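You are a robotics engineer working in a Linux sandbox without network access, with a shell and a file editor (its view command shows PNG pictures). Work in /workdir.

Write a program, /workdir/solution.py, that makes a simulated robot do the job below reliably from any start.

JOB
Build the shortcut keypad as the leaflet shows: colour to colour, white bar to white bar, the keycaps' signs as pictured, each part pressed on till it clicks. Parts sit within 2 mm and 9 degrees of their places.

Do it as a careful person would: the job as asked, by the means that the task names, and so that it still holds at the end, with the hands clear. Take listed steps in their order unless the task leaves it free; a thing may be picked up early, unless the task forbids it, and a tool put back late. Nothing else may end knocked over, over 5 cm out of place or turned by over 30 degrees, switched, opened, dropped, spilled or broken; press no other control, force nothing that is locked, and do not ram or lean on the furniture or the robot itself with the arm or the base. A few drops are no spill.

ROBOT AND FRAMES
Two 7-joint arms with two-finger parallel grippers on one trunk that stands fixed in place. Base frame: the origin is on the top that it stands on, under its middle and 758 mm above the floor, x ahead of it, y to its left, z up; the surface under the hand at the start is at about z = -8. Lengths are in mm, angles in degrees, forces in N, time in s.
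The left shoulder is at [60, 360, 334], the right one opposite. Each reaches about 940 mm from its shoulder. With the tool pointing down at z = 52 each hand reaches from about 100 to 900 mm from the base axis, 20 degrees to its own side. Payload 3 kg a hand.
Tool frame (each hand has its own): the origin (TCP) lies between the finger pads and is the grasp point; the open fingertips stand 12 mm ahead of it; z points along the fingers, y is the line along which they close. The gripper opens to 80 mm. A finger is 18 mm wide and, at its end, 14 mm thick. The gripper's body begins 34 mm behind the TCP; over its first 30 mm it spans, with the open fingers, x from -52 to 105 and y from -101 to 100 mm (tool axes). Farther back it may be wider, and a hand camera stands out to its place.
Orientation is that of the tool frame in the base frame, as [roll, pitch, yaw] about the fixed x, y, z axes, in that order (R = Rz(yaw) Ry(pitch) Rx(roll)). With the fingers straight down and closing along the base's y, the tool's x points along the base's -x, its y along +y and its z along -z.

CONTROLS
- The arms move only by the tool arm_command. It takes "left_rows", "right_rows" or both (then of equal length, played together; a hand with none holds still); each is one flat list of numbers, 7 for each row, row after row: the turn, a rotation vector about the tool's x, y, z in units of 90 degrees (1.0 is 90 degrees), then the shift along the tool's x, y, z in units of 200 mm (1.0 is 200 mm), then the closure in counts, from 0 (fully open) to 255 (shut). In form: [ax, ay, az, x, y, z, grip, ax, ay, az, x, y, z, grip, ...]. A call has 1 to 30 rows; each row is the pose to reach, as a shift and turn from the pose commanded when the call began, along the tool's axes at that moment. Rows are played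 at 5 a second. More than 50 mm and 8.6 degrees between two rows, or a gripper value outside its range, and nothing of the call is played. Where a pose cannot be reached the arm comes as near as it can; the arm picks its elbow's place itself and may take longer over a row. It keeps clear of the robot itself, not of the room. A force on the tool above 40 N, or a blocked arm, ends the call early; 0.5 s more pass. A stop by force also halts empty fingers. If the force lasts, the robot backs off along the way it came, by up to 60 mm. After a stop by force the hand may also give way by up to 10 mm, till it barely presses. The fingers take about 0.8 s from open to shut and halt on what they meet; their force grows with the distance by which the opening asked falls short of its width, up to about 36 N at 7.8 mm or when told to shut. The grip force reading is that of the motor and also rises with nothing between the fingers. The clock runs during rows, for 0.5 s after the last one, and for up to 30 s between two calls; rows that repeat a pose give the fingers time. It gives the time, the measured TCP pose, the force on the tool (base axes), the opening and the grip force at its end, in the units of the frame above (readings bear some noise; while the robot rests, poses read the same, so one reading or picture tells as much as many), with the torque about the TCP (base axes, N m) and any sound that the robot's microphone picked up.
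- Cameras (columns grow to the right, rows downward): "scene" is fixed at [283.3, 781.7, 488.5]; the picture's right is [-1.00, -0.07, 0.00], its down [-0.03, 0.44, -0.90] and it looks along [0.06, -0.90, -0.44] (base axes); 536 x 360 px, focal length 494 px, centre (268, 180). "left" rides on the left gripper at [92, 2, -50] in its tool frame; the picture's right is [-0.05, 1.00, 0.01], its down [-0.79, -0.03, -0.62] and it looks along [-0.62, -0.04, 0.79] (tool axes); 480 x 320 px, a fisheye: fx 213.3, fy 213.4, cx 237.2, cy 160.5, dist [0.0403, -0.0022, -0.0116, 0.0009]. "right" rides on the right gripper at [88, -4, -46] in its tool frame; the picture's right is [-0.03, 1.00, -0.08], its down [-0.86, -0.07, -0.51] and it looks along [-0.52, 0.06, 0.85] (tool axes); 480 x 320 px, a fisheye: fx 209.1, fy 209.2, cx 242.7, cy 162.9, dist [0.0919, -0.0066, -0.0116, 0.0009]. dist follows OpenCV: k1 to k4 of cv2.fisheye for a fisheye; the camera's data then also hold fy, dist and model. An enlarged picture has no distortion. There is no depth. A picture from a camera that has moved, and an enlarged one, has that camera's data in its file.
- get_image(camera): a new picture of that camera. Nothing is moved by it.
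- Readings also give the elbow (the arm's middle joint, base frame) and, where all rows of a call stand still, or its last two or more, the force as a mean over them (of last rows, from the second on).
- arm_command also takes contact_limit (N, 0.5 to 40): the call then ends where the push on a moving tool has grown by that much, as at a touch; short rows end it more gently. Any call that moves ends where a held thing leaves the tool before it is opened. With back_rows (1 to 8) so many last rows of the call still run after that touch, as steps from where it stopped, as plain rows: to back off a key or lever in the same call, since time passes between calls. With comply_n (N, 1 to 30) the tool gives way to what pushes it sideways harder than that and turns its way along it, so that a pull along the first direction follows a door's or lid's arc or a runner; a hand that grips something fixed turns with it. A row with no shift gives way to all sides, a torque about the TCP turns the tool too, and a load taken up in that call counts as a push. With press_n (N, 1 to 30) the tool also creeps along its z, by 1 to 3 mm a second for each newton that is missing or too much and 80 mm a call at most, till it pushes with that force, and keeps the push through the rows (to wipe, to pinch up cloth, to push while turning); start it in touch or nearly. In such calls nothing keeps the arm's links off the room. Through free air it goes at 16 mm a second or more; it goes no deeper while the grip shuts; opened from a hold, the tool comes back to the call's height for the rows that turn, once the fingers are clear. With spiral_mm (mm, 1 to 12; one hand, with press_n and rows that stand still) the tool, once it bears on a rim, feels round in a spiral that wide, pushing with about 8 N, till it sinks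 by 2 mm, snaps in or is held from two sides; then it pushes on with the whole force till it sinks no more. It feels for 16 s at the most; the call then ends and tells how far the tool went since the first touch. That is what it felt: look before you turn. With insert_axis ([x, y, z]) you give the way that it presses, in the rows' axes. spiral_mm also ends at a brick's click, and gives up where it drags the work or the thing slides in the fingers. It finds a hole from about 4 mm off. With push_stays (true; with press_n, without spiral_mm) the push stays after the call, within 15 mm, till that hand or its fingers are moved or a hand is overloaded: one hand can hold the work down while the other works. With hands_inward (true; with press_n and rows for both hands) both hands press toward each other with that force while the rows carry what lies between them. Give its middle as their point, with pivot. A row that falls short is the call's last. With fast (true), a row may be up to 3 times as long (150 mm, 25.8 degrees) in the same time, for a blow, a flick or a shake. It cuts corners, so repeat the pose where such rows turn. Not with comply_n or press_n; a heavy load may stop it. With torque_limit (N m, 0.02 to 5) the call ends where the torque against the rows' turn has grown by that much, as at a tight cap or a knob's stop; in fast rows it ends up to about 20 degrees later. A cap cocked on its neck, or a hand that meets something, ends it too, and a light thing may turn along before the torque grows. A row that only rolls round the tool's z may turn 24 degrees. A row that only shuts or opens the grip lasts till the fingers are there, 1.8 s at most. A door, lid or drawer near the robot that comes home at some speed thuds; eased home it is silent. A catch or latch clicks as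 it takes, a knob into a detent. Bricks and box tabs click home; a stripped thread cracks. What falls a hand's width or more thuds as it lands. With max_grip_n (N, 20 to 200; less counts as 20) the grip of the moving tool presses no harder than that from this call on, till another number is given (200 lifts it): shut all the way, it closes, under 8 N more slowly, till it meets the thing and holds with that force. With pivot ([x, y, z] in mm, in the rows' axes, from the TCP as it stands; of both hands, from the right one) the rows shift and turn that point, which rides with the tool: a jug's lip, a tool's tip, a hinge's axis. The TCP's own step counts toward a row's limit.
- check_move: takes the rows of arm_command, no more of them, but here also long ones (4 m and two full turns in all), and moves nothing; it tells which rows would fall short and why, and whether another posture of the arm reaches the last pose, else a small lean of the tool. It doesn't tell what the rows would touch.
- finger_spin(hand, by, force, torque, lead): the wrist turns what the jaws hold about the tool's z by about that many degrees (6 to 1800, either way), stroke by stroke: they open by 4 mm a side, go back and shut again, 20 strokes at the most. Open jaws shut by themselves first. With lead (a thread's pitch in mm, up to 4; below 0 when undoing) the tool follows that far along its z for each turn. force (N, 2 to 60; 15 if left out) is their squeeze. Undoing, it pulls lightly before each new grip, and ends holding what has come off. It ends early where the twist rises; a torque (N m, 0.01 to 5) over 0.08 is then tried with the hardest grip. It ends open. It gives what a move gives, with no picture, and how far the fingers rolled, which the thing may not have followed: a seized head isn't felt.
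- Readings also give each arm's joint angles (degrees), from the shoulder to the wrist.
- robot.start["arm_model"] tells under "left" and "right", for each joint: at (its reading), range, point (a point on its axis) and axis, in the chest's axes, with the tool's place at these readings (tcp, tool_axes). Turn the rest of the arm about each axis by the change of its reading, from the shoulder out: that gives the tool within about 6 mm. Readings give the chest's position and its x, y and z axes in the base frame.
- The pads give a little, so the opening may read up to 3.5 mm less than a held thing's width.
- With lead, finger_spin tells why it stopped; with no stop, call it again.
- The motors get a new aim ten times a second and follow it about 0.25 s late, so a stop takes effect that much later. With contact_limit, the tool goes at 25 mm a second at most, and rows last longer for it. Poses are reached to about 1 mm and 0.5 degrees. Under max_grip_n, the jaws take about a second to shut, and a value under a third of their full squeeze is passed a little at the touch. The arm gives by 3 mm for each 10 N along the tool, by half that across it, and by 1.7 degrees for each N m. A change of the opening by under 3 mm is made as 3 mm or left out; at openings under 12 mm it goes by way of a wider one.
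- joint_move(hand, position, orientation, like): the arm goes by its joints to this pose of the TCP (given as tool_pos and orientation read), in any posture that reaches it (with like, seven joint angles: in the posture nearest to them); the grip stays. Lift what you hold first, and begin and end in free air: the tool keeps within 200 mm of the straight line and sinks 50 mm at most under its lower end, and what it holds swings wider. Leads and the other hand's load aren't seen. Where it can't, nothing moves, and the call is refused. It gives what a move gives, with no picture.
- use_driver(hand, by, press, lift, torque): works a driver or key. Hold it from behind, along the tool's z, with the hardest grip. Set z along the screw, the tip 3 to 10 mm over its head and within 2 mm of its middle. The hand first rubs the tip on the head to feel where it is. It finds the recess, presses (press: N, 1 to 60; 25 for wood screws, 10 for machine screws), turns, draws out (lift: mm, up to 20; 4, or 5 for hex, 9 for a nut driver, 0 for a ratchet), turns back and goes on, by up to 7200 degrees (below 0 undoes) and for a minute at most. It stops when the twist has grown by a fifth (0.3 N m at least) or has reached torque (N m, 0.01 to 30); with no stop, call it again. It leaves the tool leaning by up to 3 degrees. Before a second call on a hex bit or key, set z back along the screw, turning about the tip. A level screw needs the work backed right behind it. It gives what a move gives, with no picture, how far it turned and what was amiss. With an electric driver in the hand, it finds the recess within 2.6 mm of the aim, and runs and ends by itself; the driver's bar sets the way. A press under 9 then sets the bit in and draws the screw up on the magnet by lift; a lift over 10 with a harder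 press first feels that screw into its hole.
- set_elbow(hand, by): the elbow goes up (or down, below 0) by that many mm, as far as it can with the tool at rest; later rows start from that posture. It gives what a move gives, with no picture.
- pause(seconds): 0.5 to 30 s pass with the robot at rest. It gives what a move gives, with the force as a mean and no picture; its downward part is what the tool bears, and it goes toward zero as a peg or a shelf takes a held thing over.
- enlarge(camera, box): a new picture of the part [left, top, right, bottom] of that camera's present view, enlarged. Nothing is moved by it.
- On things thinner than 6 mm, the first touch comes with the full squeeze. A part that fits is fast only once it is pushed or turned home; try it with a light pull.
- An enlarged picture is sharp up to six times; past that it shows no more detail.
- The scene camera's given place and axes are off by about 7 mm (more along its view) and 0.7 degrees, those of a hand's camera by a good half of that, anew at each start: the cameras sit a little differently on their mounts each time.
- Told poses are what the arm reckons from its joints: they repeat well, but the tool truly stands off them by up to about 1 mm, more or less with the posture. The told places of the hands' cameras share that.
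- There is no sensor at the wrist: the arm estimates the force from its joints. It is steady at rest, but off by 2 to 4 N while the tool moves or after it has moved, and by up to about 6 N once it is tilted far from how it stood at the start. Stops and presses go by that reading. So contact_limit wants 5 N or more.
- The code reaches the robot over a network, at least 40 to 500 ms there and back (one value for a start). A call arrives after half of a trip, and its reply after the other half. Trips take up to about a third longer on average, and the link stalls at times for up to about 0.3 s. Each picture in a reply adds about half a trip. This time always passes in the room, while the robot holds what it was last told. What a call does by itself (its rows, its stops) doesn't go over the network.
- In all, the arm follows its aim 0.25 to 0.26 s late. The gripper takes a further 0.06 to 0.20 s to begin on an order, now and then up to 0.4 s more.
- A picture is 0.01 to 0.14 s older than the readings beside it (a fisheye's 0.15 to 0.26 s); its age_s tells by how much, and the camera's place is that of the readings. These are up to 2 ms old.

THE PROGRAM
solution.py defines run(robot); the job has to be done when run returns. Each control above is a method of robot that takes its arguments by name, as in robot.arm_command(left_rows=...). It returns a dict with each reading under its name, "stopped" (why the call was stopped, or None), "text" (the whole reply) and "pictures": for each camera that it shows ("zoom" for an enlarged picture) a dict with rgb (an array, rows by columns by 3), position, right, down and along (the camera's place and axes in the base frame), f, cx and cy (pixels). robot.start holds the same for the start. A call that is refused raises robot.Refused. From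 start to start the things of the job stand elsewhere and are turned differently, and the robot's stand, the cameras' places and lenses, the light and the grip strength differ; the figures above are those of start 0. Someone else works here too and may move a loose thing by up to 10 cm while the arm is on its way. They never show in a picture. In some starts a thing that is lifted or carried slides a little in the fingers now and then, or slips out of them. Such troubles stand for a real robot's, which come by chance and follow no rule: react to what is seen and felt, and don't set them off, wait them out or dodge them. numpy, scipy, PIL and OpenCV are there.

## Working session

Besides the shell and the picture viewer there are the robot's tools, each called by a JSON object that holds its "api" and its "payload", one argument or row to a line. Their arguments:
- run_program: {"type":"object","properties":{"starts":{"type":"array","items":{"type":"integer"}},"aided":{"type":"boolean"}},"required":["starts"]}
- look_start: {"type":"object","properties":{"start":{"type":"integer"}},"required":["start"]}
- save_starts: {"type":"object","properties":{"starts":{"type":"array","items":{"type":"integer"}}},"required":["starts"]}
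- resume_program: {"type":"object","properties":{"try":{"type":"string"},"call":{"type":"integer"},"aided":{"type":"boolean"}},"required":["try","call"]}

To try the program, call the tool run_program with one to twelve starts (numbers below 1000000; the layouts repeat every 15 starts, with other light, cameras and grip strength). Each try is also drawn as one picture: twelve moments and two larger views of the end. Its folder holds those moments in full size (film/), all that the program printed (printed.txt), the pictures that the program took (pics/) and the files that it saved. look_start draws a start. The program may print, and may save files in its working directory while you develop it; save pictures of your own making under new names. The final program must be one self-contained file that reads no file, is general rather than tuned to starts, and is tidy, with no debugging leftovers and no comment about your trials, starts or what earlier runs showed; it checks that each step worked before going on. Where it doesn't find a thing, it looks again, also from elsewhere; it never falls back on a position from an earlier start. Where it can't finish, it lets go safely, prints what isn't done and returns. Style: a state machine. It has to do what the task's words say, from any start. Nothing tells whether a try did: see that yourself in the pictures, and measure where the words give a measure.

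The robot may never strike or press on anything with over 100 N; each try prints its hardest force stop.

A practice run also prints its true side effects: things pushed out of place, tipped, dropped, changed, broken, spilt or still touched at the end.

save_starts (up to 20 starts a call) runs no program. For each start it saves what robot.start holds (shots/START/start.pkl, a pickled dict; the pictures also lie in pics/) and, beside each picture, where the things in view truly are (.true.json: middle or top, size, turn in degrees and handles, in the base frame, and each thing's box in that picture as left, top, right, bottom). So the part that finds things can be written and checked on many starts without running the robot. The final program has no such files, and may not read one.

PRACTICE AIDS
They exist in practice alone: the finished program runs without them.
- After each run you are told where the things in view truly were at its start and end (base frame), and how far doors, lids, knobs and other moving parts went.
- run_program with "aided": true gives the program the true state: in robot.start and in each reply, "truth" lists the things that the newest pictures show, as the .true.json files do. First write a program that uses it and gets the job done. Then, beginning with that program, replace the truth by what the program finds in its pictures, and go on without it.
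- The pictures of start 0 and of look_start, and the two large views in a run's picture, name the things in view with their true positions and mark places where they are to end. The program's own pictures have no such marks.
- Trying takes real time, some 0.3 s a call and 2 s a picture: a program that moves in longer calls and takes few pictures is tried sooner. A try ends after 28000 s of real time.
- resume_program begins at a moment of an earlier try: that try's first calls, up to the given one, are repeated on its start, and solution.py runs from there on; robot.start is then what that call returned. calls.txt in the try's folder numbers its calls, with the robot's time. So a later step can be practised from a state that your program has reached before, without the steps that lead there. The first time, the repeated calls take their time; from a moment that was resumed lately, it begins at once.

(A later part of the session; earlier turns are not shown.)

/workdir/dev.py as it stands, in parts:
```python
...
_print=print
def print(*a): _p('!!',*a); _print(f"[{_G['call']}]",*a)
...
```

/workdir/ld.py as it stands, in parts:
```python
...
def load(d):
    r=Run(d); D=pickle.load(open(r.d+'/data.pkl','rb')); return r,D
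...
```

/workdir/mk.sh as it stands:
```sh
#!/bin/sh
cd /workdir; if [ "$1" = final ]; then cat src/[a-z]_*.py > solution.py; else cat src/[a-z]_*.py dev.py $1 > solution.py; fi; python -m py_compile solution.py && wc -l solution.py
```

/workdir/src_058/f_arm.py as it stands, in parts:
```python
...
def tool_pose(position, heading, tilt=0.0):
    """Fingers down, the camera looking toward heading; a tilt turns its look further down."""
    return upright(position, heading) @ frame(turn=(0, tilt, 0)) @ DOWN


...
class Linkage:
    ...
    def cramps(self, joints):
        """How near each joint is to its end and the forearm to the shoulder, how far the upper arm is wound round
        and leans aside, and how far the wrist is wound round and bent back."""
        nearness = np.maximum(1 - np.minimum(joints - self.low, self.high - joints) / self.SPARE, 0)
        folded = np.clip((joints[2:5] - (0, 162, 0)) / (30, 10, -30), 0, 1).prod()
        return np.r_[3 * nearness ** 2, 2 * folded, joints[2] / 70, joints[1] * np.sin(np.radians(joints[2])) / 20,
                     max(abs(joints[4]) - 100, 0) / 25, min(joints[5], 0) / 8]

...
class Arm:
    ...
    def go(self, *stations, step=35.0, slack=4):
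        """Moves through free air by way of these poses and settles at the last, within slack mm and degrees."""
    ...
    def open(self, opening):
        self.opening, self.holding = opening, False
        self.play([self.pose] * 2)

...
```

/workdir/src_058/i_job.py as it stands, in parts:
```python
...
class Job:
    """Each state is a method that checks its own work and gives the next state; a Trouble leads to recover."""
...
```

```bash
cd /workdir && cat src/h_plan.py
```

```text
# ---------------------------------------------------------------- planning

# Boxes in the tool's frame around the gripper's body, the camera and the wrist.
HAND = np.array([[[-45, -102, -200], [32, 102, -34]], [[20, -22, -200], [120, 22, -38]], [[-60, -85, -400], [85, 85, -110]]])
SKIRT = oblong(165, 204, -34, 37)
# How near the robot lets the tool come to its mast, by the angle between the mast and the tool's heading.
KEEP_OFF = np.array([[0, 35, 50, 70, 90, 110, 132, 152, 180], [83, 85, 103, 123, 131, 127, 104, 127, 137]])
HEADROOM = 25.0
LEAN, STEEPEST = 12.0, 49.0
ARM_CHANGE, UNSAFE = 6.0, 50.0

# grasp: the tool's pose in the part's frame. A plan ends on the seat, turned by yaw, or else at a resting place.
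Plan = namedtuple("Plan", "cost arm part grasp yaw rest")
# A tool pose that has failed: those within the angle of it cost more from then on.
Mishap = namedtuple("Mishap", "arm tool angle cost")


def cheapest(plans):
    return min(plans, key=lambda plan: plan.cost)


def dearer(plan, by):
    return plan._replace(cost=plan.cost + by)


def clearance(tool, boxes, points):
    """The least distance of the points from boxes that ride on the tool; below zero inside."""
    local = apply(inv(tool), points)[:, None]
    beyond = np.maximum(boxes[:, 0] - local, local - boxes[:, 1])
    return (norm(beyond.clip(0), axis=2) + beyond.max(2).clip(max=0)).min(initial=99)


def lowest(tool):
    """The height of the hand's lowest point."""
    return apply(tool, np.vstack([oblong(18, 60, FINGERTIP), SKIRT]))[:, 2].min()


def strain(radius):
    """What it costs an arm to work at this distance from its shoulder."""
    return (max(290 - radius, 0) / 50) ** 2 + (max(radius - 680, 0) / 40) ** 2


class Planner:
    def __init__(self, bench, arms):
        self.bench, self.arms = bench, arms
        self.mishaps = []
        self.tray = np.zeros((0, 3))

    def width(self, part, grasp):
        return np.ptp(part.shape.corners @ grasp[:3, 1]) * self.bench.size + 2 * part.shape.table[:, 16].max()

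    def finger_room(self, part, pose, grasp):
        """The opening for this grasp, and the room that it leaves between the fingers and other things."""
        bench, tool, shut = self.bench, pose @ grasp, self.width(part, grasp) / 2
        near = [other for other in bench.parts if other is not part and other.found and alike(other.pose, pose, 80, 180)]
        points = np.vstack([bench.points(other.pose, other.shape.table[:, :3]) for other in near] + [bench.walls()])
        points = points[points[:, 2] > apply(tool, oblong(18, 18, FINGERTIP))[:, 2].min()]
        points = points[norm(points - tool[:3, 3], axis=1) < 90]
        for margin in (4.5, 3.2, 2.0):
            half = shut + margin
            fingers = np.array([[[-9, shut, -60], [9, half + 14, 12]], [[-9, -half - 14, -60], [9, -shut, 12]],
                                [[-12, -half - 32, -60], [12, half + 32, -14]]])
            room = clearance(tool, fingers, points)
            if room > margin - 1:
                break
        return 2 * half, room

    def hand_room(self, tool):
        room = self.bench.room
        return clearance(tool, HAND, room[norm(room - apply(tool, (0, 0, -200)), axis=1) < 310])

    def low_room(self, tool):
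        """The room between the hand and the kit, which it only comes near when it leans far or reaches down to the desk."""
        bench = self.bench
        if apply(tool, SKIRT)[:, 2].min() > bench.level + HEADROOM + 2:
            return 99
        points = [bench.points(part.pose, part.shape.corners) for part in bench.parts if part.found]
        return clearance(tool, HAND, np.vstack(points + [bench.walls(), self.tray]))

    def body_room(self, tool):
        """How far the hand is from where the robot stops it, at its mast and at the thicker feet of its arms."""
        posts = np.array([(0, 0)] + [arm.shoulder for arm in self.arms])
        toward = posts - apply(tool, [(0, 0, -50), (0, 0, -150)])[:, None, :2]
        return (norm(toward, axis=2) - (0, 74, 74) - np.interp(abs(wrap(bearing(toward.T).T - yaw_of(tool @ DOWN))), *KEEP_OFF)).min()

    def reach_cost(self, arm, tool):
        """How awkward this pose of the tool, and the one over it, is for the arm."""
        slack = arm.slack(at_height(tool, self.bench.level + HEADROOM + 19))
        cost = sum((max(25 - margin, 0) / 14) ** 2 + 10 * (margin < 2) for margin in (slack, self.body_room(tool)))
        twist = abs(arm.twist(tool))
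        cost += 0.6 * (twist / 150) ** 8 + (max(twist - 155, 0) / 5) ** 2 + max(1.5 * tool[2, 0], -4 * tool[2, 0])
        return cost + sum(m.cost for m in self.mishaps if m.arm is arm and alike(tool, m.tool, 12, m.angle))

    def cost(self, arm, part, pose, grasp):
        """How awkward it is to hold the part at this pose with this grasp."""
        tool = pose @ grasp
        cost = self.reach_cost(arm, tool)
        if cost > UNSAFE:
            return cost
        cost += (max(3 - self.finger_room(part, pose, grasp)[1], 0) / 1.5) ** 3
        room = min(self.hand_room(tool) - max(tilt_of(tool @ DOWN) - LEAN, 0), 4 * self.low_room(tool))
        return cost + (max(30 - room, 0) / 14) ** 3 + UNSAFE * (room < 0)

    def grasps(self, part):
        """Upright and leaning grasps. Pads flat on a keycap's slopes would shoot it out, so upright ones take its corners."""
        grasps = []
        for heading in range(0, 360, min(part.period, 90)):
            hold = upright((0, 0, part.hold * self.bench.size), heading)
            grasps += [hold @ tool_pose((0, 0, FINGERTIP), turn) for turn in ((-37, 37) if part.kind == "keycap" else (0,))]
            grasps += [hold @ tool_pose((way * part.tip, 0, 0), 0, way * LEAN) @ frame((way * 9, 0, -FINGERTIP)) for way in (1, -1)]
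        return grasps

    def feasible(self, part, grasp):
        """Whether the hand can lean as far as the part is tipped, with both fingers off the floor."""
        tool = part.pose @ grasp
        lean = bearing((-tool[2, 2], tool[2, 0]))
        return not part.tipped or (abs(tool[2, 1]) < 0.1 and -LEAN < lean < STEEPEST
                                   and lowest(tool) > self.bench.underside(part, part.pose) + 0.8)

    def rough_grasps(self, part):
        """(cost, grasp) across a fallen part, best square to it, with a corner of the pads round its widest place."""
        bench, grasps = self.bench, []
        underside, middle = bench.underside(part, part.pose), bench.centre(part)
        floor = underside + max(min(bench.floors() - underside, key=abs), 0)
        across = bearing(min(part.pose[:3, :2].T, key=lambda axis: abs(axis[2])))
        for turn, lean in itertools.product(range(0, 360, 15), (-LEAN, 0, 30, 45)):
            facing = upright(middle, across + turn)
            waist = apply(inv(facing), bench.points(part.pose, part.waist)) * (1, 0, 0)
            tool = facing @ tool_pose(waist, 0, lean) @ frame((4, 0, 3.5 - FINGERTIP))
            grasps.append((abs(wrap(turn, 90)) ** 0.6, inv(part.pose) @ raised(tool, max(floor + 1.2 - lowest(tool), 0))))
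        return grasps

    def endings(self, arm, part, grasp):
        """(cost, yaw) of the best way to seat the part with this grasp."""
        seat, endings = self.bench.seat(part), []
        for yaw in range(0, 360, part.period):
            ahead = apply(inv(spun(seat, yaw) @ grasp), self.bench.points(self.bench.case.pose, (0, -20, 0)))
            blind = max(-ahead[0], 0) / 60
            endings.append((self.cost(arm, part, spun(seat, yaw), grasp) + blind ** 2, yaw))
        return min(endings)

    def free_spots(self, part):
        """Places among the parts' first ones that lie far from all others."""
        others = np.array([other.pose[:3, 3] for other in self.bench.parts if other is not part])
        room = np.minimum(cKDTree(others[:, :2]).query(self.tray[:, :2])[0], 50)
        room -= 0.05 * norm(self.tray - self.tray.mean(0), axis=1)
        spots = []
        for spot in self.tray[np.argsort(-room)]:
            if len(spots) < 5 and all(norm(spot - other) > 30 for other in spots):
                spots.append(spot)
        return spots

    def resting(self, arm, part, grasp, spots):
        """The best way to leave the part at one of the spots, as nearly upright as the hand can lean;
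        if it will fall back, turned round for the next try."""
        axis, plans = inv(grasp)[:3, 2], []
        lean = np.clip(bearing((-axis[2], axis[0])), -LEAN, STEEPEST)
        for spot, heading in itertools.product(spots, range(0, 360, 45)):
            rest = self.bench.laid(part, tool_pose(spot, heading, lean) @ inv(grasp), spot)
            rest = raised(rest, max(spot[2] + 1 - lowest(rest @ grasp), 0))
            turn, tilt = abs(arm.twist(rest @ grasp) - arm.twist(part.pose @ grasp)), tilt_of(rest)
            falls_back = part.tipped and (tilt > 38 or part.kind == "display") and tilt > tilt_of(part.pose) - 55
            cost = self.cost(arm, part, rest, grasp) + tilt / 8 + (8 + abs(turn - 150) / 30 if falls_back else turn / 300)
            plans.append(Plan(cost, arm, part, grasp, None, rest))
        return cheapest(plans)

    def shifting(self, part, working, spots):
        """The best way to take the part, also a fallen one, to one of the spots."""
        grasps = [(0, grasp) for grasp in self.grasps(part) if self.feasible(part, grasp)]
        if part.tipped or self.bench.on_desk(part, part.pose):
            grasps += self.rough_grasps(part)
        picks = [Plan(cost + self.cost(arm, part, part.pose, grasp) + ARM_CHANGE * (arm is not working), arm, part, grasp, None, None)
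                 for arm in self.arms for cost, grasp in grasps]
        bound = cheapest(picks).cost + 12
        return cheapest(dearer(self.resting(pick.arm, part, pick.grasp, spots), pick.cost) for pick in picks if pick.cost < bound)

    def lay_out_tray(self):
        """Notes the flat stretch on which the parts stand, but for the display's holder."""
        display, *places = [part.pose[:3, 3] for part in self.bench.parts if part.found or part.kind == "display"]
        z = np.median(places, axis=0)[2]
        places = np.array([place[:2] for place in places if abs(place[2] - z) < 8])
        grid = np.array(list(itertools.product(*(np.arange(a, b, 4.0) for a, b in zip(places.min(0), places.max(0))))))
        walls = ConvexHull(places).equations
        grid = grid[((grid @ walls[:, :2].T + walls[:, 2]).max(1) < -8) & (norm(grid - display[:2], axis=1) > 60)]
        self.tray = np.c_[grid, np.full(len(grid), z)]

    def plans(self, part, working):
        """Ways to seat the part straight away, and ways to stand it somewhere handier first."""
        options = [(arm, grasp) for arm in self.arms for grasp in self.grasps(part) if self.feasible(part, grasp)]
        picks = [self.cost(arm, part, part.pose, grasp) + ARM_CHANGE * (arm is not working) for arm, grasp in options]
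        endings = [self.endings(arm, part, grasp) for arm, grasp in options]
        direct = [Plan(pick + cost, arm, part, grasp, yaw, None)
                  for (arm, grasp), pick, (cost, yaw) in zip(options, picks, endings)]
        if part.tipped:
            return direct, [dearer(self.shifting(part, working, self.free_spots(part)), min(endings)[0] if endings else 0)]
        if cheapest(direct).cost < min(picks) + min(endings)[0] + 3 and min(picks) < 6:
            return direct, []
        relays = [dearer(self.shifting(part, working, self.free_spots(part)), 10)] if self.bench.on_desk(part, part.pose) else []
        for spot, yaw in itertools.product(self.free_spots(part), range(0, part.period, 30)):
            rest = upright(spot, yaw)
            there = [self.cost(arm, part, rest, grasp) for arm, grasp in options]
            for (arm, grasp), pick, drop in zip(options, picks, there):
                onward = min(again + cost + ARM_CHANGE * (other is not arm)
                             for (other, _), again, (cost, _) in zip(options, there, endings))
                relays.append(Plan(3 + pick + drop + onward, arm, part, grasp, None, rest))
        return direct, relays

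    def clearing(self, part, working):
        """Ways to move the part's nearest neighbour away, each with what the part then costs."""
        loose = [other for other in self.bench.parts if other is not part and other.found and not other.seated]
        other = min(loose, key=lambda other: norm(other.pose[:3, 3] - part.pose[:3, 3]), default=None)
        if other is None or not alike(other.pose, part.pose, 45, 180):
            return []
        other.found = False
        onward = min(plan.cost for plans in self.plans(part, working) for plan in plans)
        other.found = True
        spots = [spot for spot in self.free_spots(other) if norm(spot - part.pose[:3, 3]) > 45]
        return [dearer(self.shifting(other, working, spots[:2]), 4 + onward)] if spots else []

    def best(self, part, working):
        direct, relays = self.plans(part, working)
        return cheapest(direct + relays + (self.clearing(part, working) if relays else []))

    def off_feet(self):
        """How far the case has to slide so that no seat lies too close to an arm's foot."""
        away = min((self.bench.seat(part)[:2, 3] - arm.shoulder for part in self.bench.parts for arm in self.arms), key=norm)
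        return unit(away) * max(176 - norm(away), 0)

    def off_part(self, plan):
        """How far the case has to slide from a part that has fallen beside it, if that leaves no good grasp."""
        bench, middle = self.bench, self.bench.centre(plan.part)
        wall = np.clip(apply(inv(bench.case.pose), middle) / bench.size, CASE_TOP.min(0), CASE_TOP.max(0))
        away = (bench.points(bench.case.pose, wall) - middle)[:2]
        return unit(away) * max(38 - norm(away), 0) * (self.cost(plan.arm, plan.part, plan.part.pose, plan.grasp) > 3)

    def sliding(self, arm, shift):
        """The best way to slide the case: by a part that sits, or by a shaft in place of its knob."""
        handles = [(part, self.bench.seat(part)) for part in self.bench.parts if part.round or part.seated and part.kind != "keycap"]
        return cheapest(Plan(self.cost(arm, part, seat, grasp), arm, part, grasp, None, frame((*shift, 0)) @ seat)
                        for part, seat in handles for grasp in self.grasps(part))

    def route(self, arm, goal, floor):
        """Stations to the goal that keep the tool over the floor height and the hand off what stands about."""
        start = arm.pose
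        enough, routes = min(22, self.hand_room(start), self.hand_room(goal)) - 2, []
        detours = [[]] + [[arm.handy(place)] for place in (self.bench.hub(), start[:3, 3], goal[:3, 3])]
        for extra, detour in itertools.product((0, 60, 140, 300), detours):
            up, over = (at_height(pose, max(pose[2, 3], floor + extra)) for pose in (start, goal))
            between = [frame((*(place - pose[:2, 3]), 0)) @ pose for place in detour for pose in (up, over)]
            stations = [up, up] * bool(up[2, 3] > start[2, 3] + 1) + between + [over, over, goal]
            room = min(self.hand_room(pose) for pose in arm.path(*stations))
            if room >= enough and arm.reaches(*stations):
                return stations
            if min(enough, 0) < room < enough:
                routes.append((room, stations))
        return next((stations for _, stations in sorted(routes, key=lambda r: -r[0]) if arm.reaches(*stations)), None)
```

```bash
cd /workdir && ls runs/059_start177/film runs/059_start177/pics | head -50; sed -n 35,60p runs/059_start177/calls.txt | cut -c1-200; python - <<'E'
import json,glob
for f in glob.glob('shots/12/pics/*.true.json'):
    d=json.load(open(f))
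    for t in (d if isinstance(d,list) else d.get('things',d)):
        if 'key' not in t['name'] or 'keypad' in t['name']: print(f[-20:],{k:v for k,v in t.items() if k!='box'})
E
grep -n "leant on" runs/031_start57/log.txt | cut -c1-200; cat dev.py | head -60
```

```text
runs/059_start177/film:
00_0s.png
01_10s.png
02_16s.png
03_29s.png
04_34s.png
05_54s.png
06_59s.png
07_71s.png
08_77s.png
09_89s.png
10_95s.png
11_102s.png

runs/059_start177/pics:
000_left.json
000_left.png
000_right.json
000_right.png
000_scene.json
000_scene.png
010_zoom.json
010_zoom.png
011_zoom.json
011_zoom.png
012_zoom.json
012_zoom.png
013_zoom.json
013_zoom.png
025_zoom.json
025_zoom.png
029_zoom.json
029_zoom.png
034_zoom.json
034_zoom.png
038_zoom.json
038_zoom.png
044_zoom.json
044_zoom.png
050_zoom.json
050_zoom.png
054_zoom.json
054_zoom.png
060_zoom.json
060_zoom.png
084_zoom.json
084_zoom.png
094_zoom.json
094_zoom.png
104_zoom.json
35 51.2 s arm_command
36 51.5 s enlarge
37 51.8 s check_move
38 51.8 s check_move
39 54.4 s arm_command
40 56.2 s joint_move
41 56.2 s enlarge
42 56.4 s check_move
43 56.5 s check_move
44 59.1 s arm_command
45 59.2 s enlarge
46 59.4 s check_move
47 59.5 s check_move
48 63.4 s arm_command
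49 63.7 s enlarge
50 63.9 s check_move
51 64.0 s check_move
52 65.0 s arm_command
53 66.0 s arm_command
54 66.1 s check_move
55 66.2 s check_move
56 68.2 s arm_command
57 69.2 s arm_command
58 69.3 s check_move
59 69.3 s check_move
60 70.6 s arm_command
/000_scene.true.json {'name': 'keypad case', 'centre': [259.0, 300.0, 15.0], 'size': [145.0, 120.0, 32.0], 'yaw': 136.0, 'tilt': 0, 'foot_top_z': [-1.0, 31.0]}
/000_scene.true.json {'name': 'volume knob', 'centre': [186.0, 92.0, 30.0], 'size': [20.0, 20.0, 16.0], 'yaw': -166.0, 'tilt': 0, 'foot_top_z': [22.0, 37.0]}
/000_scene.true.json {'name': 'volume knob', 'centre': [267.0, -42.0, 30.0], 'size': [20.0, 20.0, 16.0], 'yaw': 1.0, 'tilt': 0, 'foot_top_z': [22.0, 37.0]}
/000_scene.true.json {'name': 'display', 'centre': [321.0, -32.0, 29.0], 'size': [41.0, 19.0, 15.0], 'yaw': 78.0, 'tilt': 0, 'foot_top_z': [22.0, 36.0]}
/000_right.true.json {'name': 'keypad case', 'centre': [259.0, 300.0, 15.0], 'size': [145.0, 120.0, 32.0], 'yaw': 136.0, 'tilt': 0, 'foot_top_z': [-1.0, 31.0]}
/000_right.true.json {'name': 'volume knob', 'centre': [186.0, 92.0, 30.0], 'size': [20.0, 20.0, 16.0], 'yaw': -166.0, 'tilt': 0, 'foot_top_z': [22.0, 37.0]}
/000_right.true.json {'name': 'volume knob', 'centre': [267.0, -42.0, 30.0], 'size': [20.0, 20.0, 16.0], 'yaw': 1.0, 'tilt': 0, 'foot_top_z': [22.0, 37.0]}
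/000_right.true.json {'name': 'display', 'centre': [321.0, -32.0, 29.0], 'size': [41.0, 19.0, 15.0], 'yaw': 78.0, 'tilt': 0, 'foot_top_z': [22.0, 36.0]}
s/000_left.true.json {'name': 'keypad case', 'centre': [259.0, 300.0, 15.0], 'size': [145.0, 120.0, 32.0], 'yaw': 136.0, 'tilt': 0, 'foot_top_z': [-1.0, 31.0]}
s/000_left.true.json {'name': 'volume knob', 'centre': [186.0, 92.0, 30.0], 'size': [20.0, 20.0, 16.0], 'yaw': -166.0, 'tilt': 0, 'foot_top_z': [22.0, 37.0]}
s/000_left.true.json {'name': 'volume knob', 'centre': [267.0, -42.0, 30.0], 'size': [20.0, 20.0, 16.0], 'yaw': 1.0, 'tilt': 0, 'foot_top_z': [22.0, 37.0]}
s/000_left.true.json {'name': 'display', 'centre': [321.0, -32.0, 29.0], 'size': [41.0, 19.0, 15.0], 'yaw': 78.0, 'tilt': 0, 'foot_top_z': [22.0, 36.0]}
27:      #42 9r  [254.6, 289.0, 91.3] F [0.8, -2.0, 0.1] gap 80.0 ['the right forearm leant on something, up to 7 N']


# ======== development tail
import time as _time, pickle as _pickle, sys as _sys
np.set_printoptions(precision=2,suppress=True,linewidth=200)
_G=dict(n=0,pic=0,call=0,log=[],state='',clock=0,t0=_time.time(),brief=[])
_LOG=open('log.txt','w')
def _p(*a): _LOG.write(' '.join(str(x) for x in a)+'\n'); _LOG.flush()
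_print=print
def print(*a): _p('!!',*a); _print(f"[{_G['call']}]",*a)
def _show(p): return f'{p[:3,3]}{turn_of(p).round(1)}'
def _overlay(view,shape,pose,blockers,tag):
    im=cv2.convertScaleAbs(view.rgb[...,::-1].copy(),alpha=min(2.5,100/view.rgb.mean()))
    o=Outline(view,shape,pose,blockers); o.snap(max(2,.4*o.px_per_mm))
    e=abs(((o.pixels-o.targets)*o.normals).sum(1))
    for u,f,k in zip(o.pixels,o.found,e): cv2.circle(im,(int(u[0]*16),int(u[1]*16)),20 if o.px_per_mm>4 else 10,(0,255,0) if f and k<max(.7,.17*o.px_per_mm) else (255,0,255),-1,cv2.LINE_AA,4)
    cv2.imwrite(f"o{view.id:03d}_{_G['state']}_{tag.replace(' ','_')}.jpg",im)
def _wrap(cls,name):
    def deco(f):
        old=getattr(cls,name)
        def new(self,*a,**k): return f(old,self,*a,**k)
        new.__name__=name; setattr(cls,name,new)
    return deco
@_wrap(View,'__init__')
def _(old,self,picture,*a):
    old(self,picture,*a); _G['pic']+=1; self.id=_G['pic']
    _G.setdefault('views',{})[self.id]=dict(pic={k:v for k,v in picture.items() if k!='rgb'},gap=self.gap,told=self.mount.told,true=self.mount.true)
def _rec(self,view,thing,guess,r,what):
    _p(f'   {what} v{view.id} {thing.name} q={r[1]:.2f}',_show(r[0]),'d',_show(inv(guess)@r[0]),f'hue {self.flaws(view,thing,r[0]):.2f} tilt {tilt_of(r[0]):.0f} under {self.underside(thing,r[0])-self.level:.1f}' if thing in self.parts else '')
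    _G['log'].append(dict(state=_G['state'],view=view.id,name=thing.name,pose=r[0],q=r[1],size=self.size,level=self.level,case=self.case.pose,guess=guess,index=self.parts.index(thing) if thing in self.parts else -1,parts=[(p.pose,p.found,p.seated) for p in self.parts]))
    if _G['state']!='survey': _overlay(view,thing.shape,self.seen(view,r[0]),self.blockers(view,thing),thing.name)
@_wrap(Bench,'find')
def _(old,self,view,thing,guesses,*a,**k):
    _G['in']=_G.get('in',0)+1
    try: r=old(self,view,thing,guesses,*a,**k)
    finally: _G['in']-=1
    if not _G['in']: _rec(self,view,thing,guesses[0],r,'find')
    return r
@_wrap(Bench,'settle')
def _(old,self,view,thing,guess,*a,**k):
    r=old(self,view,thing,guess,*a,**k)
    if not _G.get('in'): _rec(self,view,thing,guess,r,'settle')
    return r
@_wrap(Bench,'stand_off')
def _(old,self,*a):
    r=old(self,*a); _p('   STAND',a[1].name,r and round(r,2),_show(inv(self.seat(a[1]))@a[2])) if _G['state']!='approach' or r is not None else 0; return r
@_wrap(Arm,'centre')
def _(old,self,goal,tol):
    n=_G['call']; e0=(self.pose-goal)[:2,3]; old(self,goal,tol); _p('   CENTRE',tol,goal[:3,3],'calls',_G['call']-n,'first',e0,'left',(self.pose-goal)[:2,3])
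@_wrap(Bench,'correct_height')
def _(old,self,m,e): old(self,m,e); _p('   TOUCH',round(e,2),round(self.level,2))
@_wrap(Bench,'calibrate')
def _(old,self,mount,s):
    old(self,mount,s); _p('   CAL',len(s),_show(inv(mount.told)@mount.true),self.size,self.level)
for _n in('find_held','find_loose'):
    @_wrap(Bench,_n)
    def _(old,self,view,part,x,*a,_n=_n,**k):
        g=view.tool@x if _n=='find_held' else x; _G['in']=_G.get('in',0)+1
        try: r=old(self,view,part,x,*a,**k)
        finally: _G['in']-=1
```

```bash
cd /workdir && python - <<'E'
import cv2,numpy as np
ims=[cv2.imread(f'runs/059_start177/film/{n}.png') for n in ('05_54s','07_71s','08_77s','10_95s')]
print([i.shape for i in ims])
ims=[cv2.resize(cv2.convertScaleAbs(i,alpha=1.5),(800,int(800*i.shape[0]/i.shape[1]))) for i in ims]
cv2.imwrite('v/a.png',np.vstack([np.hstack(ims[:2]),np.hstack(ims[2:])]))
ims=[cv2.imread(f'runs/059_start177/pics/000_{n}.png') for n in ('scene','left','right')]+[cv2.imread('runs/059_start177/pics/104_zoom.png')]
ims=[cv2.resize(cv2.convertScaleAbs(i,alpha=1.5),(800,533)) for i in ims if i is not None]
cv2.imwrite('v/b.png',np.vstack([np.hstack(ims[:2]),np.hstack(ims[2:])]))
E
cat runs/059_start177/pics/000_scene.json; sed -n 60,100p dev.py
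```

```text
[(400, 640, 3), (400, 640, 3), (400, 640, 3), (400, 640, 3)]
{"position": [-254.4, -454.7, 317.7], "right": [0.7946, -0.6071, 0.0], "down": [-0.1269, -0.1661, -0.9779], "along": [0.5937, 0.7771, -0.209], "f": 494.5, "cx": 268.0, "cy": 180.0, "age_s": 0.09}        finally: _G['in']-=1
        _rec(self,view,part,g,r,_n); return r
for _n in 'park choose scout map_room find_case calibrate survey prepare approach grip carry align press check push set_down recover finish touch examine insert change_arm slide_case release'.split():
    if hasattr(Job,_n):
        @_wrap(Job,_n)
        def _(old,self,_n=_n):
            _G['state']=_n; pl=self.plan
            if _n!='choose': _p(f"== {_n} call {_G['call']} t={_G['clock']:.0f} real={_time.time()-_G['t0']:.0f} {self.arm.side} {pl.part.name if pl else ''}")
            if _n=='approach':
                t=pl.part.pose@pl.grasp
                _p(f'   PLAN cost {pl.cost:.1f} {pl.arm.side} yaw {pl.yaw} rest {None if pl.rest is None else _show(pl.rest)} grasp {wrap(yaw_of(pl.grasp@DOWN),90):.0f}/{np.degrees(np.arcsin(pl.grasp[2,0])):.0f} twist {pl.arm.twist(t):.0f} radius {pl.arm.radius(t[:3,3]):.0f} hand {self.planner.hand_room(t):.0f} fingers',np.array(self.planner.finger_room(pl.part,pl.part.pose,pl.grasp)))
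            if _n in('push','set_down','find_case','survey','calibrate','examine'): _G['brief'].append(_n+(':'+pl.part.name if pl and _n in('push','set_down') else ''))
            r=old(self)
            if _n=='map_room': np.save('room.npy',self.bench.room)
            if _n=='survey':
                for p in self.bench.parts: _p('   PART',p.name,p.found,_show(p.pose))
            return r
class _Spy:
    def __init__(s,robot): s._r=robot; s.start=robot.start; s.Refused=robot.Refused
    def __getattr__(s,n):
        def f(**k):
            _G['call']+=1; r=getattr(s._r,n)(**k); _G['clock']=r.get('clock',_G['clock'])
            if n=='arm_command':
                side='left' if 'left_rows' in k else 'right'; o={a:b for a,b in k.items() if 'rows' not in a and a!='insert_axis'}
                extra=[l[:110] for l in r['text'].split('\n') if not l.startswith(('left','right','chest','clock','stops so','head pan'))]
                _p(f"      #{_G['call']} {len(k[side+'_rows'])//7}r",o or '',r[side+'_tool_pos'],'F',r[side+'_wrist_force'],'gap',r[side+'_finger_gap'],extra or '',np.rint(r[side+'_joint angles']).astype(int) if len(k[side+'_rows'])>34 and _G['state'] in('approach','carry','set_down') else '')
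            elif n in('set_elbow','joint_move'): _p(f"      #{_G['call']} {n}",np.rint(r[k['hand']+'_joint angles']).astype(int),r[k['hand']+'_elbow'],r['stopped'] or '')
            elif n=='check_move' and 'short' in r['text']: _p('      check:',r['text'][:200])
            return r
        return f
def run(robot):
    try: Job(_Spy(robot)).run()
    finally:
        _pickle.dump(dict(log=_G['log'],views=_G.get('views')),open('fits.pkl','wb')); _print(_G['brief'],'pics',_G['pic'],'real',round(_time.time()-_G['t0']))
```

View /workdir/v/a.png

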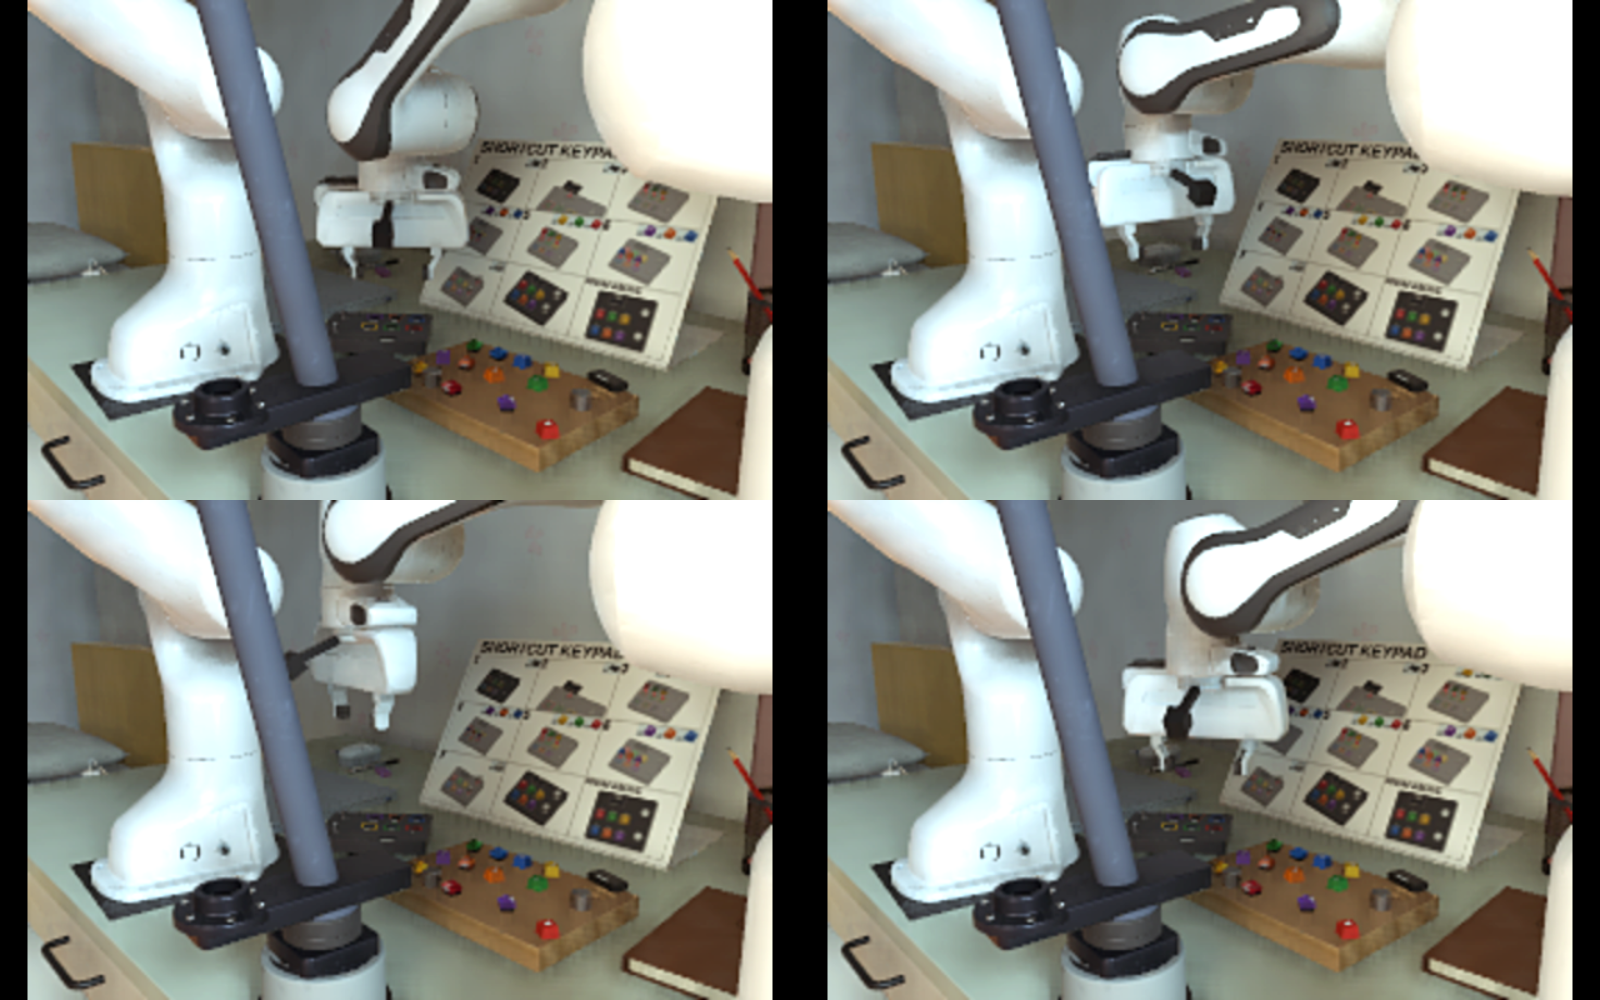

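View /workdir/v/b.png

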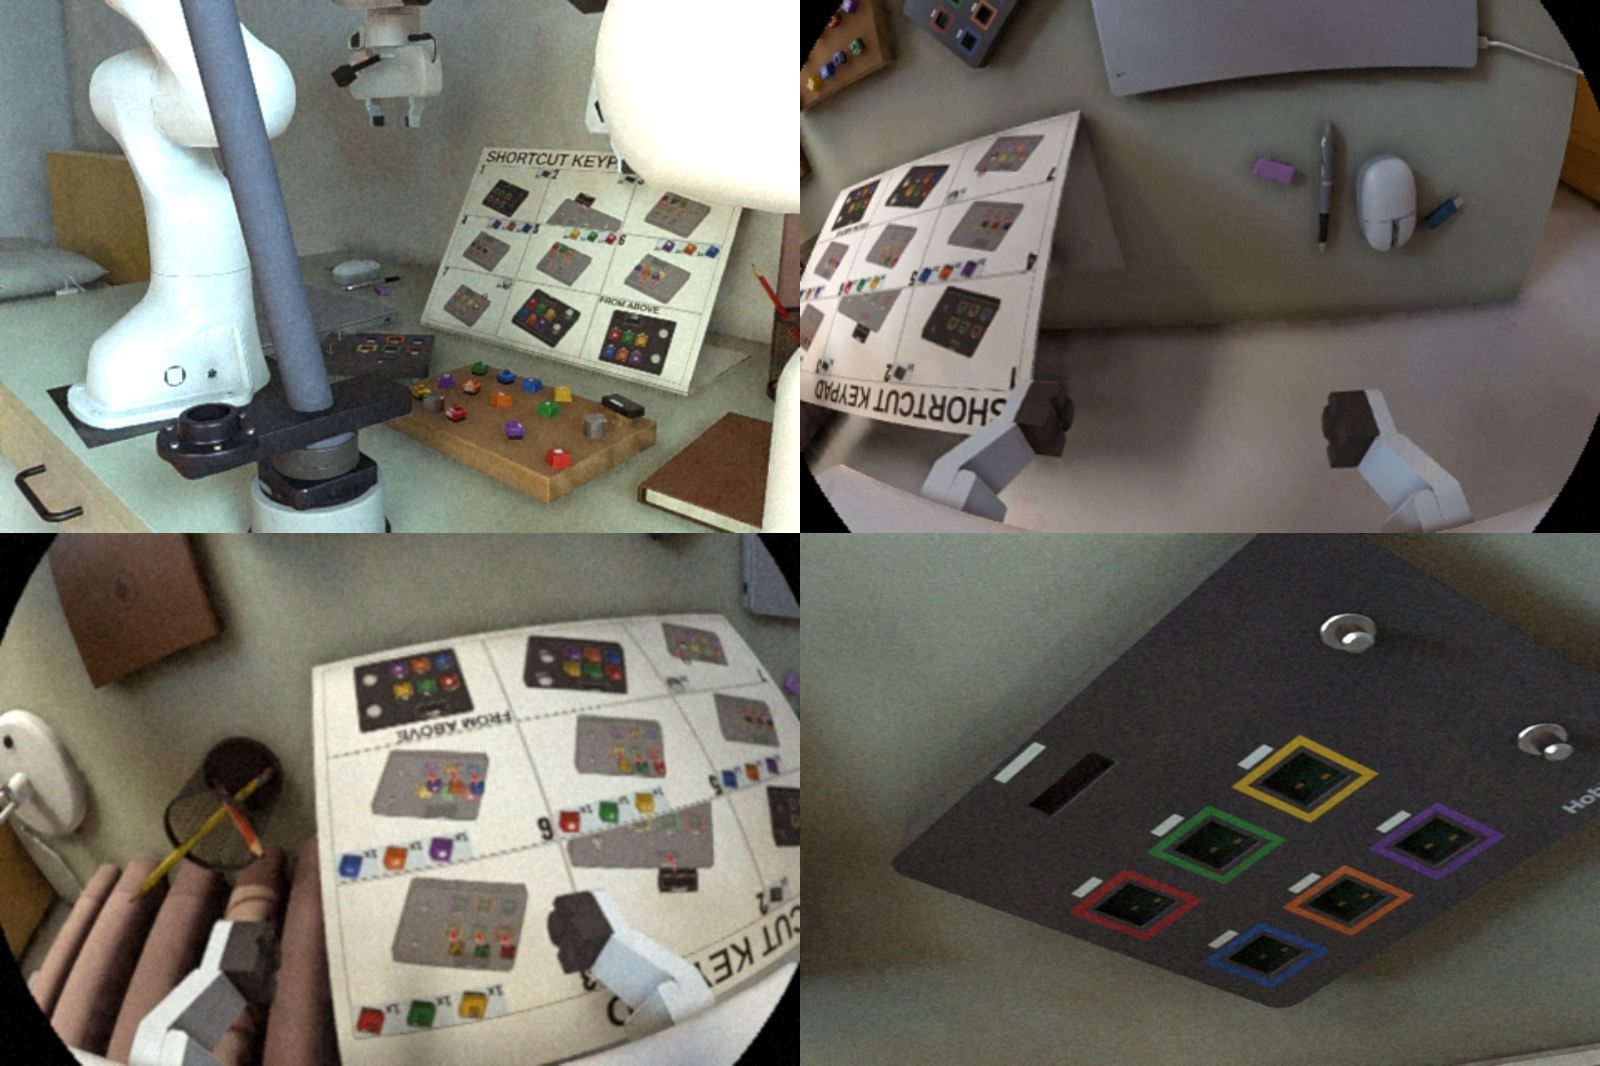

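```bash
cd /workdir && cat > x14.py <<'E'

def run(robot):
    r=robot.start
    _print(r['text'][:1500])
    j=Job(robot); a=j.arms[1]
    _print(a.linkage.cramps(a.joints))
    r=robot.get_image(camera='left'); cv2.imwrite('a_left.png',r['pictures']['left']['rgb'][...,::-1])
    l=j.arms[0]
    l.go(tool_pose((330,420,700),90,-20),slack=100)
    r=robot.get_image(camera='left'); cv2.imwrite('b_left.png',r['pictures']['left']['rgb'][...,::-1])
    for by in (60,60,200):
        r=robot.set_elbow(hand='right',by=by); _print(by,r['right_elbow'],r['right_joint angles'],r['right_tool_pos'],r['stopped'],[l[:200] for l in r['text'].split('\n') if not l.startswith(('left','right','chest','clock','stops so','head pan'))])
E
./mk.sh x14.py
```

```text
2127 solution.py
```

{"api": "resume_program", "payload": {
  "try": "059_start177",
  "call": 48,
  "aided": true
}}

```text
start 177: the program crashed; ended at 62 s after 0 calls; force stops 0; side effects: none; picture: runs/060_start177/film.png
truly, at the start (base frame, mm): keypad case middle [259.0, 300.0, 15.0], turned 136.0 degrees; red key switch middle [187.0, 59.0, 29.0], turned 83.0 degrees; red keycap middle [197.0, -61.0, 27.0], turned -114.0 degrees; green key switch middle [290.0, 138.0, 29.0], turned -69.0 degrees; green keycap middle [267.0, 15.0, 27.0], turned 8.0 degrees; yellow key switch middle [194.0, 122.0, 29.0], turned -11.0 degrees; yellow keycap middle [309.0, 33.0, 27.0], turned 46.0 degrees; blue key switch middle [294.0, 100.0, 29.0], turned 0.0 degrees; blue keycap middle [302.0, 69.0, 27.0], turned 99.0 degrees; orange key switch middle [245.0, 101.0, 29.0], turned 115.0 degrees; orange keycap middle [248.0, 60.0, 27.0], turned 162.0 degrees; purple key switch middle [204.0, -2.0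, 29.0], turned -126.0 degrees; purple keycap middle [238.0, 134.0, 27.0], turned 139.0 degrees; volume knob middle [186.0, 92.0, 30.0], turned -166.0 degrees; volume knob middle [267.0, -42.0, 30.0], turned 1.0 degrees; display middle [321.0, -32.0, 29.0], turned 78.0 degrees
truly, at the end (base frame, mm): keypad case middle [259.0, 300.0, 15.0], turned 136.0 degrees; red key switch middle [187.0, 59.0, 29.0], turned 83.0 degrees; red keycap middle [197.0, -61.0, 27.0], turned -114.0 degrees; green key switch middle [290.0, 138.0, 29.0], turned -69.0 degrees; green keycap middle [267.0, 15.0, 27.0], turned 8.0 degrees; yellow key switch middle [194.0, 122.0, 29.0], turned -11.0 degrees; yellow keycap middle [309.0, 33.0, 27.0], turned 46.0 degrees; blue key switch middle [294.0, 100.0, 29.0], turned 0.0 degrees; blue keycap middle [302.0, 69.0, 27.0], turned 99.0 degrees; orange key switch middle [245.0, 101.0, 29.0], turned 115.0 degrees; orange keycap middle [248.0, 60.0, 27.0], turned 162.0 degrees; purple key switch middle [204.0, -2.0, 29.0], turned -126.0 degrees; purple keycap middle [238.0, 134.0, 27.0], turned 139.0 degrees; volume knob middle [186.0, 92.0, 30.0], turned -166.0 degrees; volume knob middle [267.0, -42.0, 30.0], turned 1.0 degrees; display middle [321.0, -32.0, 29.0], turned 78.0 degrees
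clock: 61.7
left_tool_pos: [210.3, 359.8, 699.7]
left_orientation: [-179.9, 0.0, -180.0]
left_wrist_force: [0.6, -0.4, -0.6]
left_wrist_torque: [-0.01, 0.11, -0.02]
left_finger_gap: 80.0
left_gripper_force: 0.1
left_joint angles: [0.0, -49.4, 0.0, 100.7, 0.1, 128.7, 0.0]
left_elbow: [-126.0, 359.9, 602.0]
right_tool_pos: [261.8, 297.3, 176.4]
right_orientation: [178.3, -28.2, -80.0]
right_wrist_force: [-1.2, -1.1, 1.3]
right_wrist_torque: [0.31, 0.03, -0.05]
right_finger_gap: 80.0
right_gripper_force: 0.1
right_joint angles: [64.0, 59.1, 24.5, 50.5, -27.9, 101.6, -15.8]
right_elbow: [165.2, -66.8, 432.1]
right joints allow a turn about the tool's z of: [10.0, -200.0]
the right forearm leant on something, up to 26 N
chest position: [-0.1, -0.0, 334.0]
chest axes: [[1.0, 0.0, 0.0], [0.0, 1.0, 0.0], [0.0, 0.0, 1.0]]
stops so far: 1
stopped in row 2 (right hand): the arm was blocked; the commanded pose is now the measured one
Traceback (most recent call last):
  File "solution.py", line 2120, in run
    j=Job(robot); a=j.arms[1]
  File "solution.py", line 1488, in __init__
    self.arms = [Arm(robot, side) for side in ("left", "right")]
                 ~~~^^^^^^^^^^^^^
  File "solution.py", line 734, in __init__
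    self.lens = robot.start["pictures"][side]
                ~~~~~~~~~~~~~~~~~~~~~~~^^^^^^
KeyError: 'left'
```

```bash
cd /workdir && cat > solution.py <<'E'
import cv2, numpy as np
def show(t,r): print(t,r['right_elbow'],r['right_joint angles'],r['right_tool_pos'],r['stopped'],[l[:200] for l in r['text'].split('\n') if not l.startswith(('left','right','chest','clock','stops so','head pan'))])
def run(robot):
    show('start',robot.start)
    for c in ('left','right','scene'): robot.get_image(camera=c)
    robot.joint_move(hand='left',position=[300,450,750],orientation=[180,-35,-90])
    r=robot.get_image(camera='left'); print([(t['name'],t.get('centre'),t.get('size')) for t in r.get('truth',[]) if 'key' not in t['name']])
    robot.joint_move(hand='left',position=[300,450,750],orientation=[180,35,-90])
    r=robot.get_image(camera='left'); print([(t['name'],t.get('centre'),t.get('size')) for t in r.get('truth',[]) if 'key' not in t['name']])
    for by in (60,60,200):
        try: show(by,robot.set_elbow(hand='right',by=by))
        except robot.Refused as e: print(e)
E
python - <<'E'
import numpy as np
r=np.load('/workdir/runs/059_start177/room.npy'); r=r[r[:,2]>280]; print(len(r)); print(np.unique(np.rint(r/40)*40,axis=0).astype(int).tolist())
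E
```

```text
0
[]
```

{"api": "resume_program", "payload": {
  "try": "059_start177",
  "call": 48,
  "aided": true
}}

```text
start 177: the program crashed; ended at 65 s after 6 calls; force stops 0; side effects: none; picture: runs/061_start177/film.png
truly, at the start (base frame, mm): keypad case middle [259.0, 300.0, 15.0], turned 136.0 degrees; red key switch middle [187.0, 59.0, 29.0], turned 83.0 degrees; red keycap middle [197.0, -61.0, 27.0], turned -114.0 degrees; green key switch middle [290.0, 138.0, 29.0], turned -69.0 degrees; green keycap middle [267.0, 15.0, 27.0], turned 8.0 degrees; yellow key switch middle [194.0, 122.0, 29.0], turned -11.0 degrees; yellow keycap middle [309.0, 33.0, 27.0], turned 46.0 degrees; blue key switch middle [294.0, 100.0, 29.0], turned 0.0 degrees; blue keycap middle [302.0, 69.0, 27.0], turned 99.0 degrees; orange key switch middle [245.0, 101.0, 29.0], turned 115.0 degrees; orange keycap middle [248.0, 60.0, 27.0], turned 162.0 degrees; purple key switch middle [204.0, -2.0, 29.0], turned -126.0 degrees; purple keycap middle [238.0, 134.0, 27.0], turned 139.0 degrees; volume knob middle [186.0, 92.0, 30.0], turned -166.0 degrees; volume knob middle [267.0, -42.0, 30.0], turned 1.0 degrees; display middle [321.0, -32.0, 29.0], turned 78.0 degrees
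truly, at the end (base frame, mm): keypad case middle [259.0, 300.0, 15.0], turned 136.0 degrees; red key switch middle [187.0, 59.0, 29.0], turned 83.0 degrees; red keycap middle [197.0, -61.0, 27.0], turned -114.0 degrees; green key switch middle [290.0, 138.0, 29.0], turned -69.0 degrees; green keycap middle [267.0, 15.0, 27.0], turned 8.0 degrees; yellow key switch middle [194.0, 122.0, 29.0], turned -11.0 degrees; yellow keycap middle [309.0, 33.0, 27.0], turned 46.0 degrees; blue key switch middle [294.0, 100.0, 29.0], turned 0.0 degrees; blue keycap middle [302.0, 69.0, 27.0], turned 99.0 degrees; orange key switch middle [245.0, 101.0, 29.0], turned 115.0 degrees; orange keycap middle [248.0, 60.0, 27.0], turned 162.0 degrees; purple key switch middle [204.0, -2.0, 29.0], turned -126.0 degrees; purple keycap middle [238.0, 134.0, 27.0], turned 139.0 degrees; volume knob middle [186.0, 92.0, 30.0], turned -166.0 degrees; volume knob middle [267.0, -42.0, 30.0], turned 1.0 degrees; display middle [321.0, -32.0, 29.0], turned 78.0 degrees
start [165.2, -66.8, 432.1] [64.0, 59.1, 24.5, 50.5, -27.9, 101.6, -15.8] [261.8, 297.3, 176.4] stopped in row 2 (right hand): the arm was blocked; the commanded pose is now the measured one ['the right forearm leant on something, up to 26 N', 'stopped in row 2 (right hand): the arm was blocked; the commanded pose is now the measured one']
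[('volume knob', [186.0, 92.0, 30.0], [20.0, 20.0, 16.0]), ('volume knob', [267.0, -42.0, 30.0], [20.0, 20.0, 16.0]), ('display', [321.0, -32.0, 29.0], [41.0, 19.0, 15.0])]
Traceback (most recent call last):
  File "solution.py", line 8, in run
    robot.joint_move(hand='left',position=[300,450,750],orientation=[180,35,-90])
    ~~~~~~~~~~~~~~~~^^^^^^^^^^^^^^^^^^^^^^^^^^^^^^^^^^^^^^^^^^^^^^^^^^^^^^^^^^^^^
Refused: it found no way there; nothing moved
```

```bash
cd /workdir && ls runs/061_start177/pics | grep png | tail -6; python - <<'E'
import cv2,numpy as np,glob
fs=[f for f in sorted(glob.glob('runs/061_start177/pics/*.png')) if 'zoom' not in f][-4:]
print(fs)
ims=[cv2.resize(cv2.convertScaleAbs(cv2.imread(f),alpha=1.5),(800,533),interpolation=cv2.INTER_CUBIC) for f in fs]
cv2.imwrite('v/a.png',np.vstack([np.hstack(ims[:2]),np.hstack(ims[2:])]))
E
```

```text
060_left.png
061_right.png
062_scene.png
064_left.png
['runs/061_start177/pics/060_left.png', 'runs/061_start177/pics/061_right.png', 'runs/061_start177/pics/062_scene.png', 'runs/061_start177/pics/064_left.png']
```

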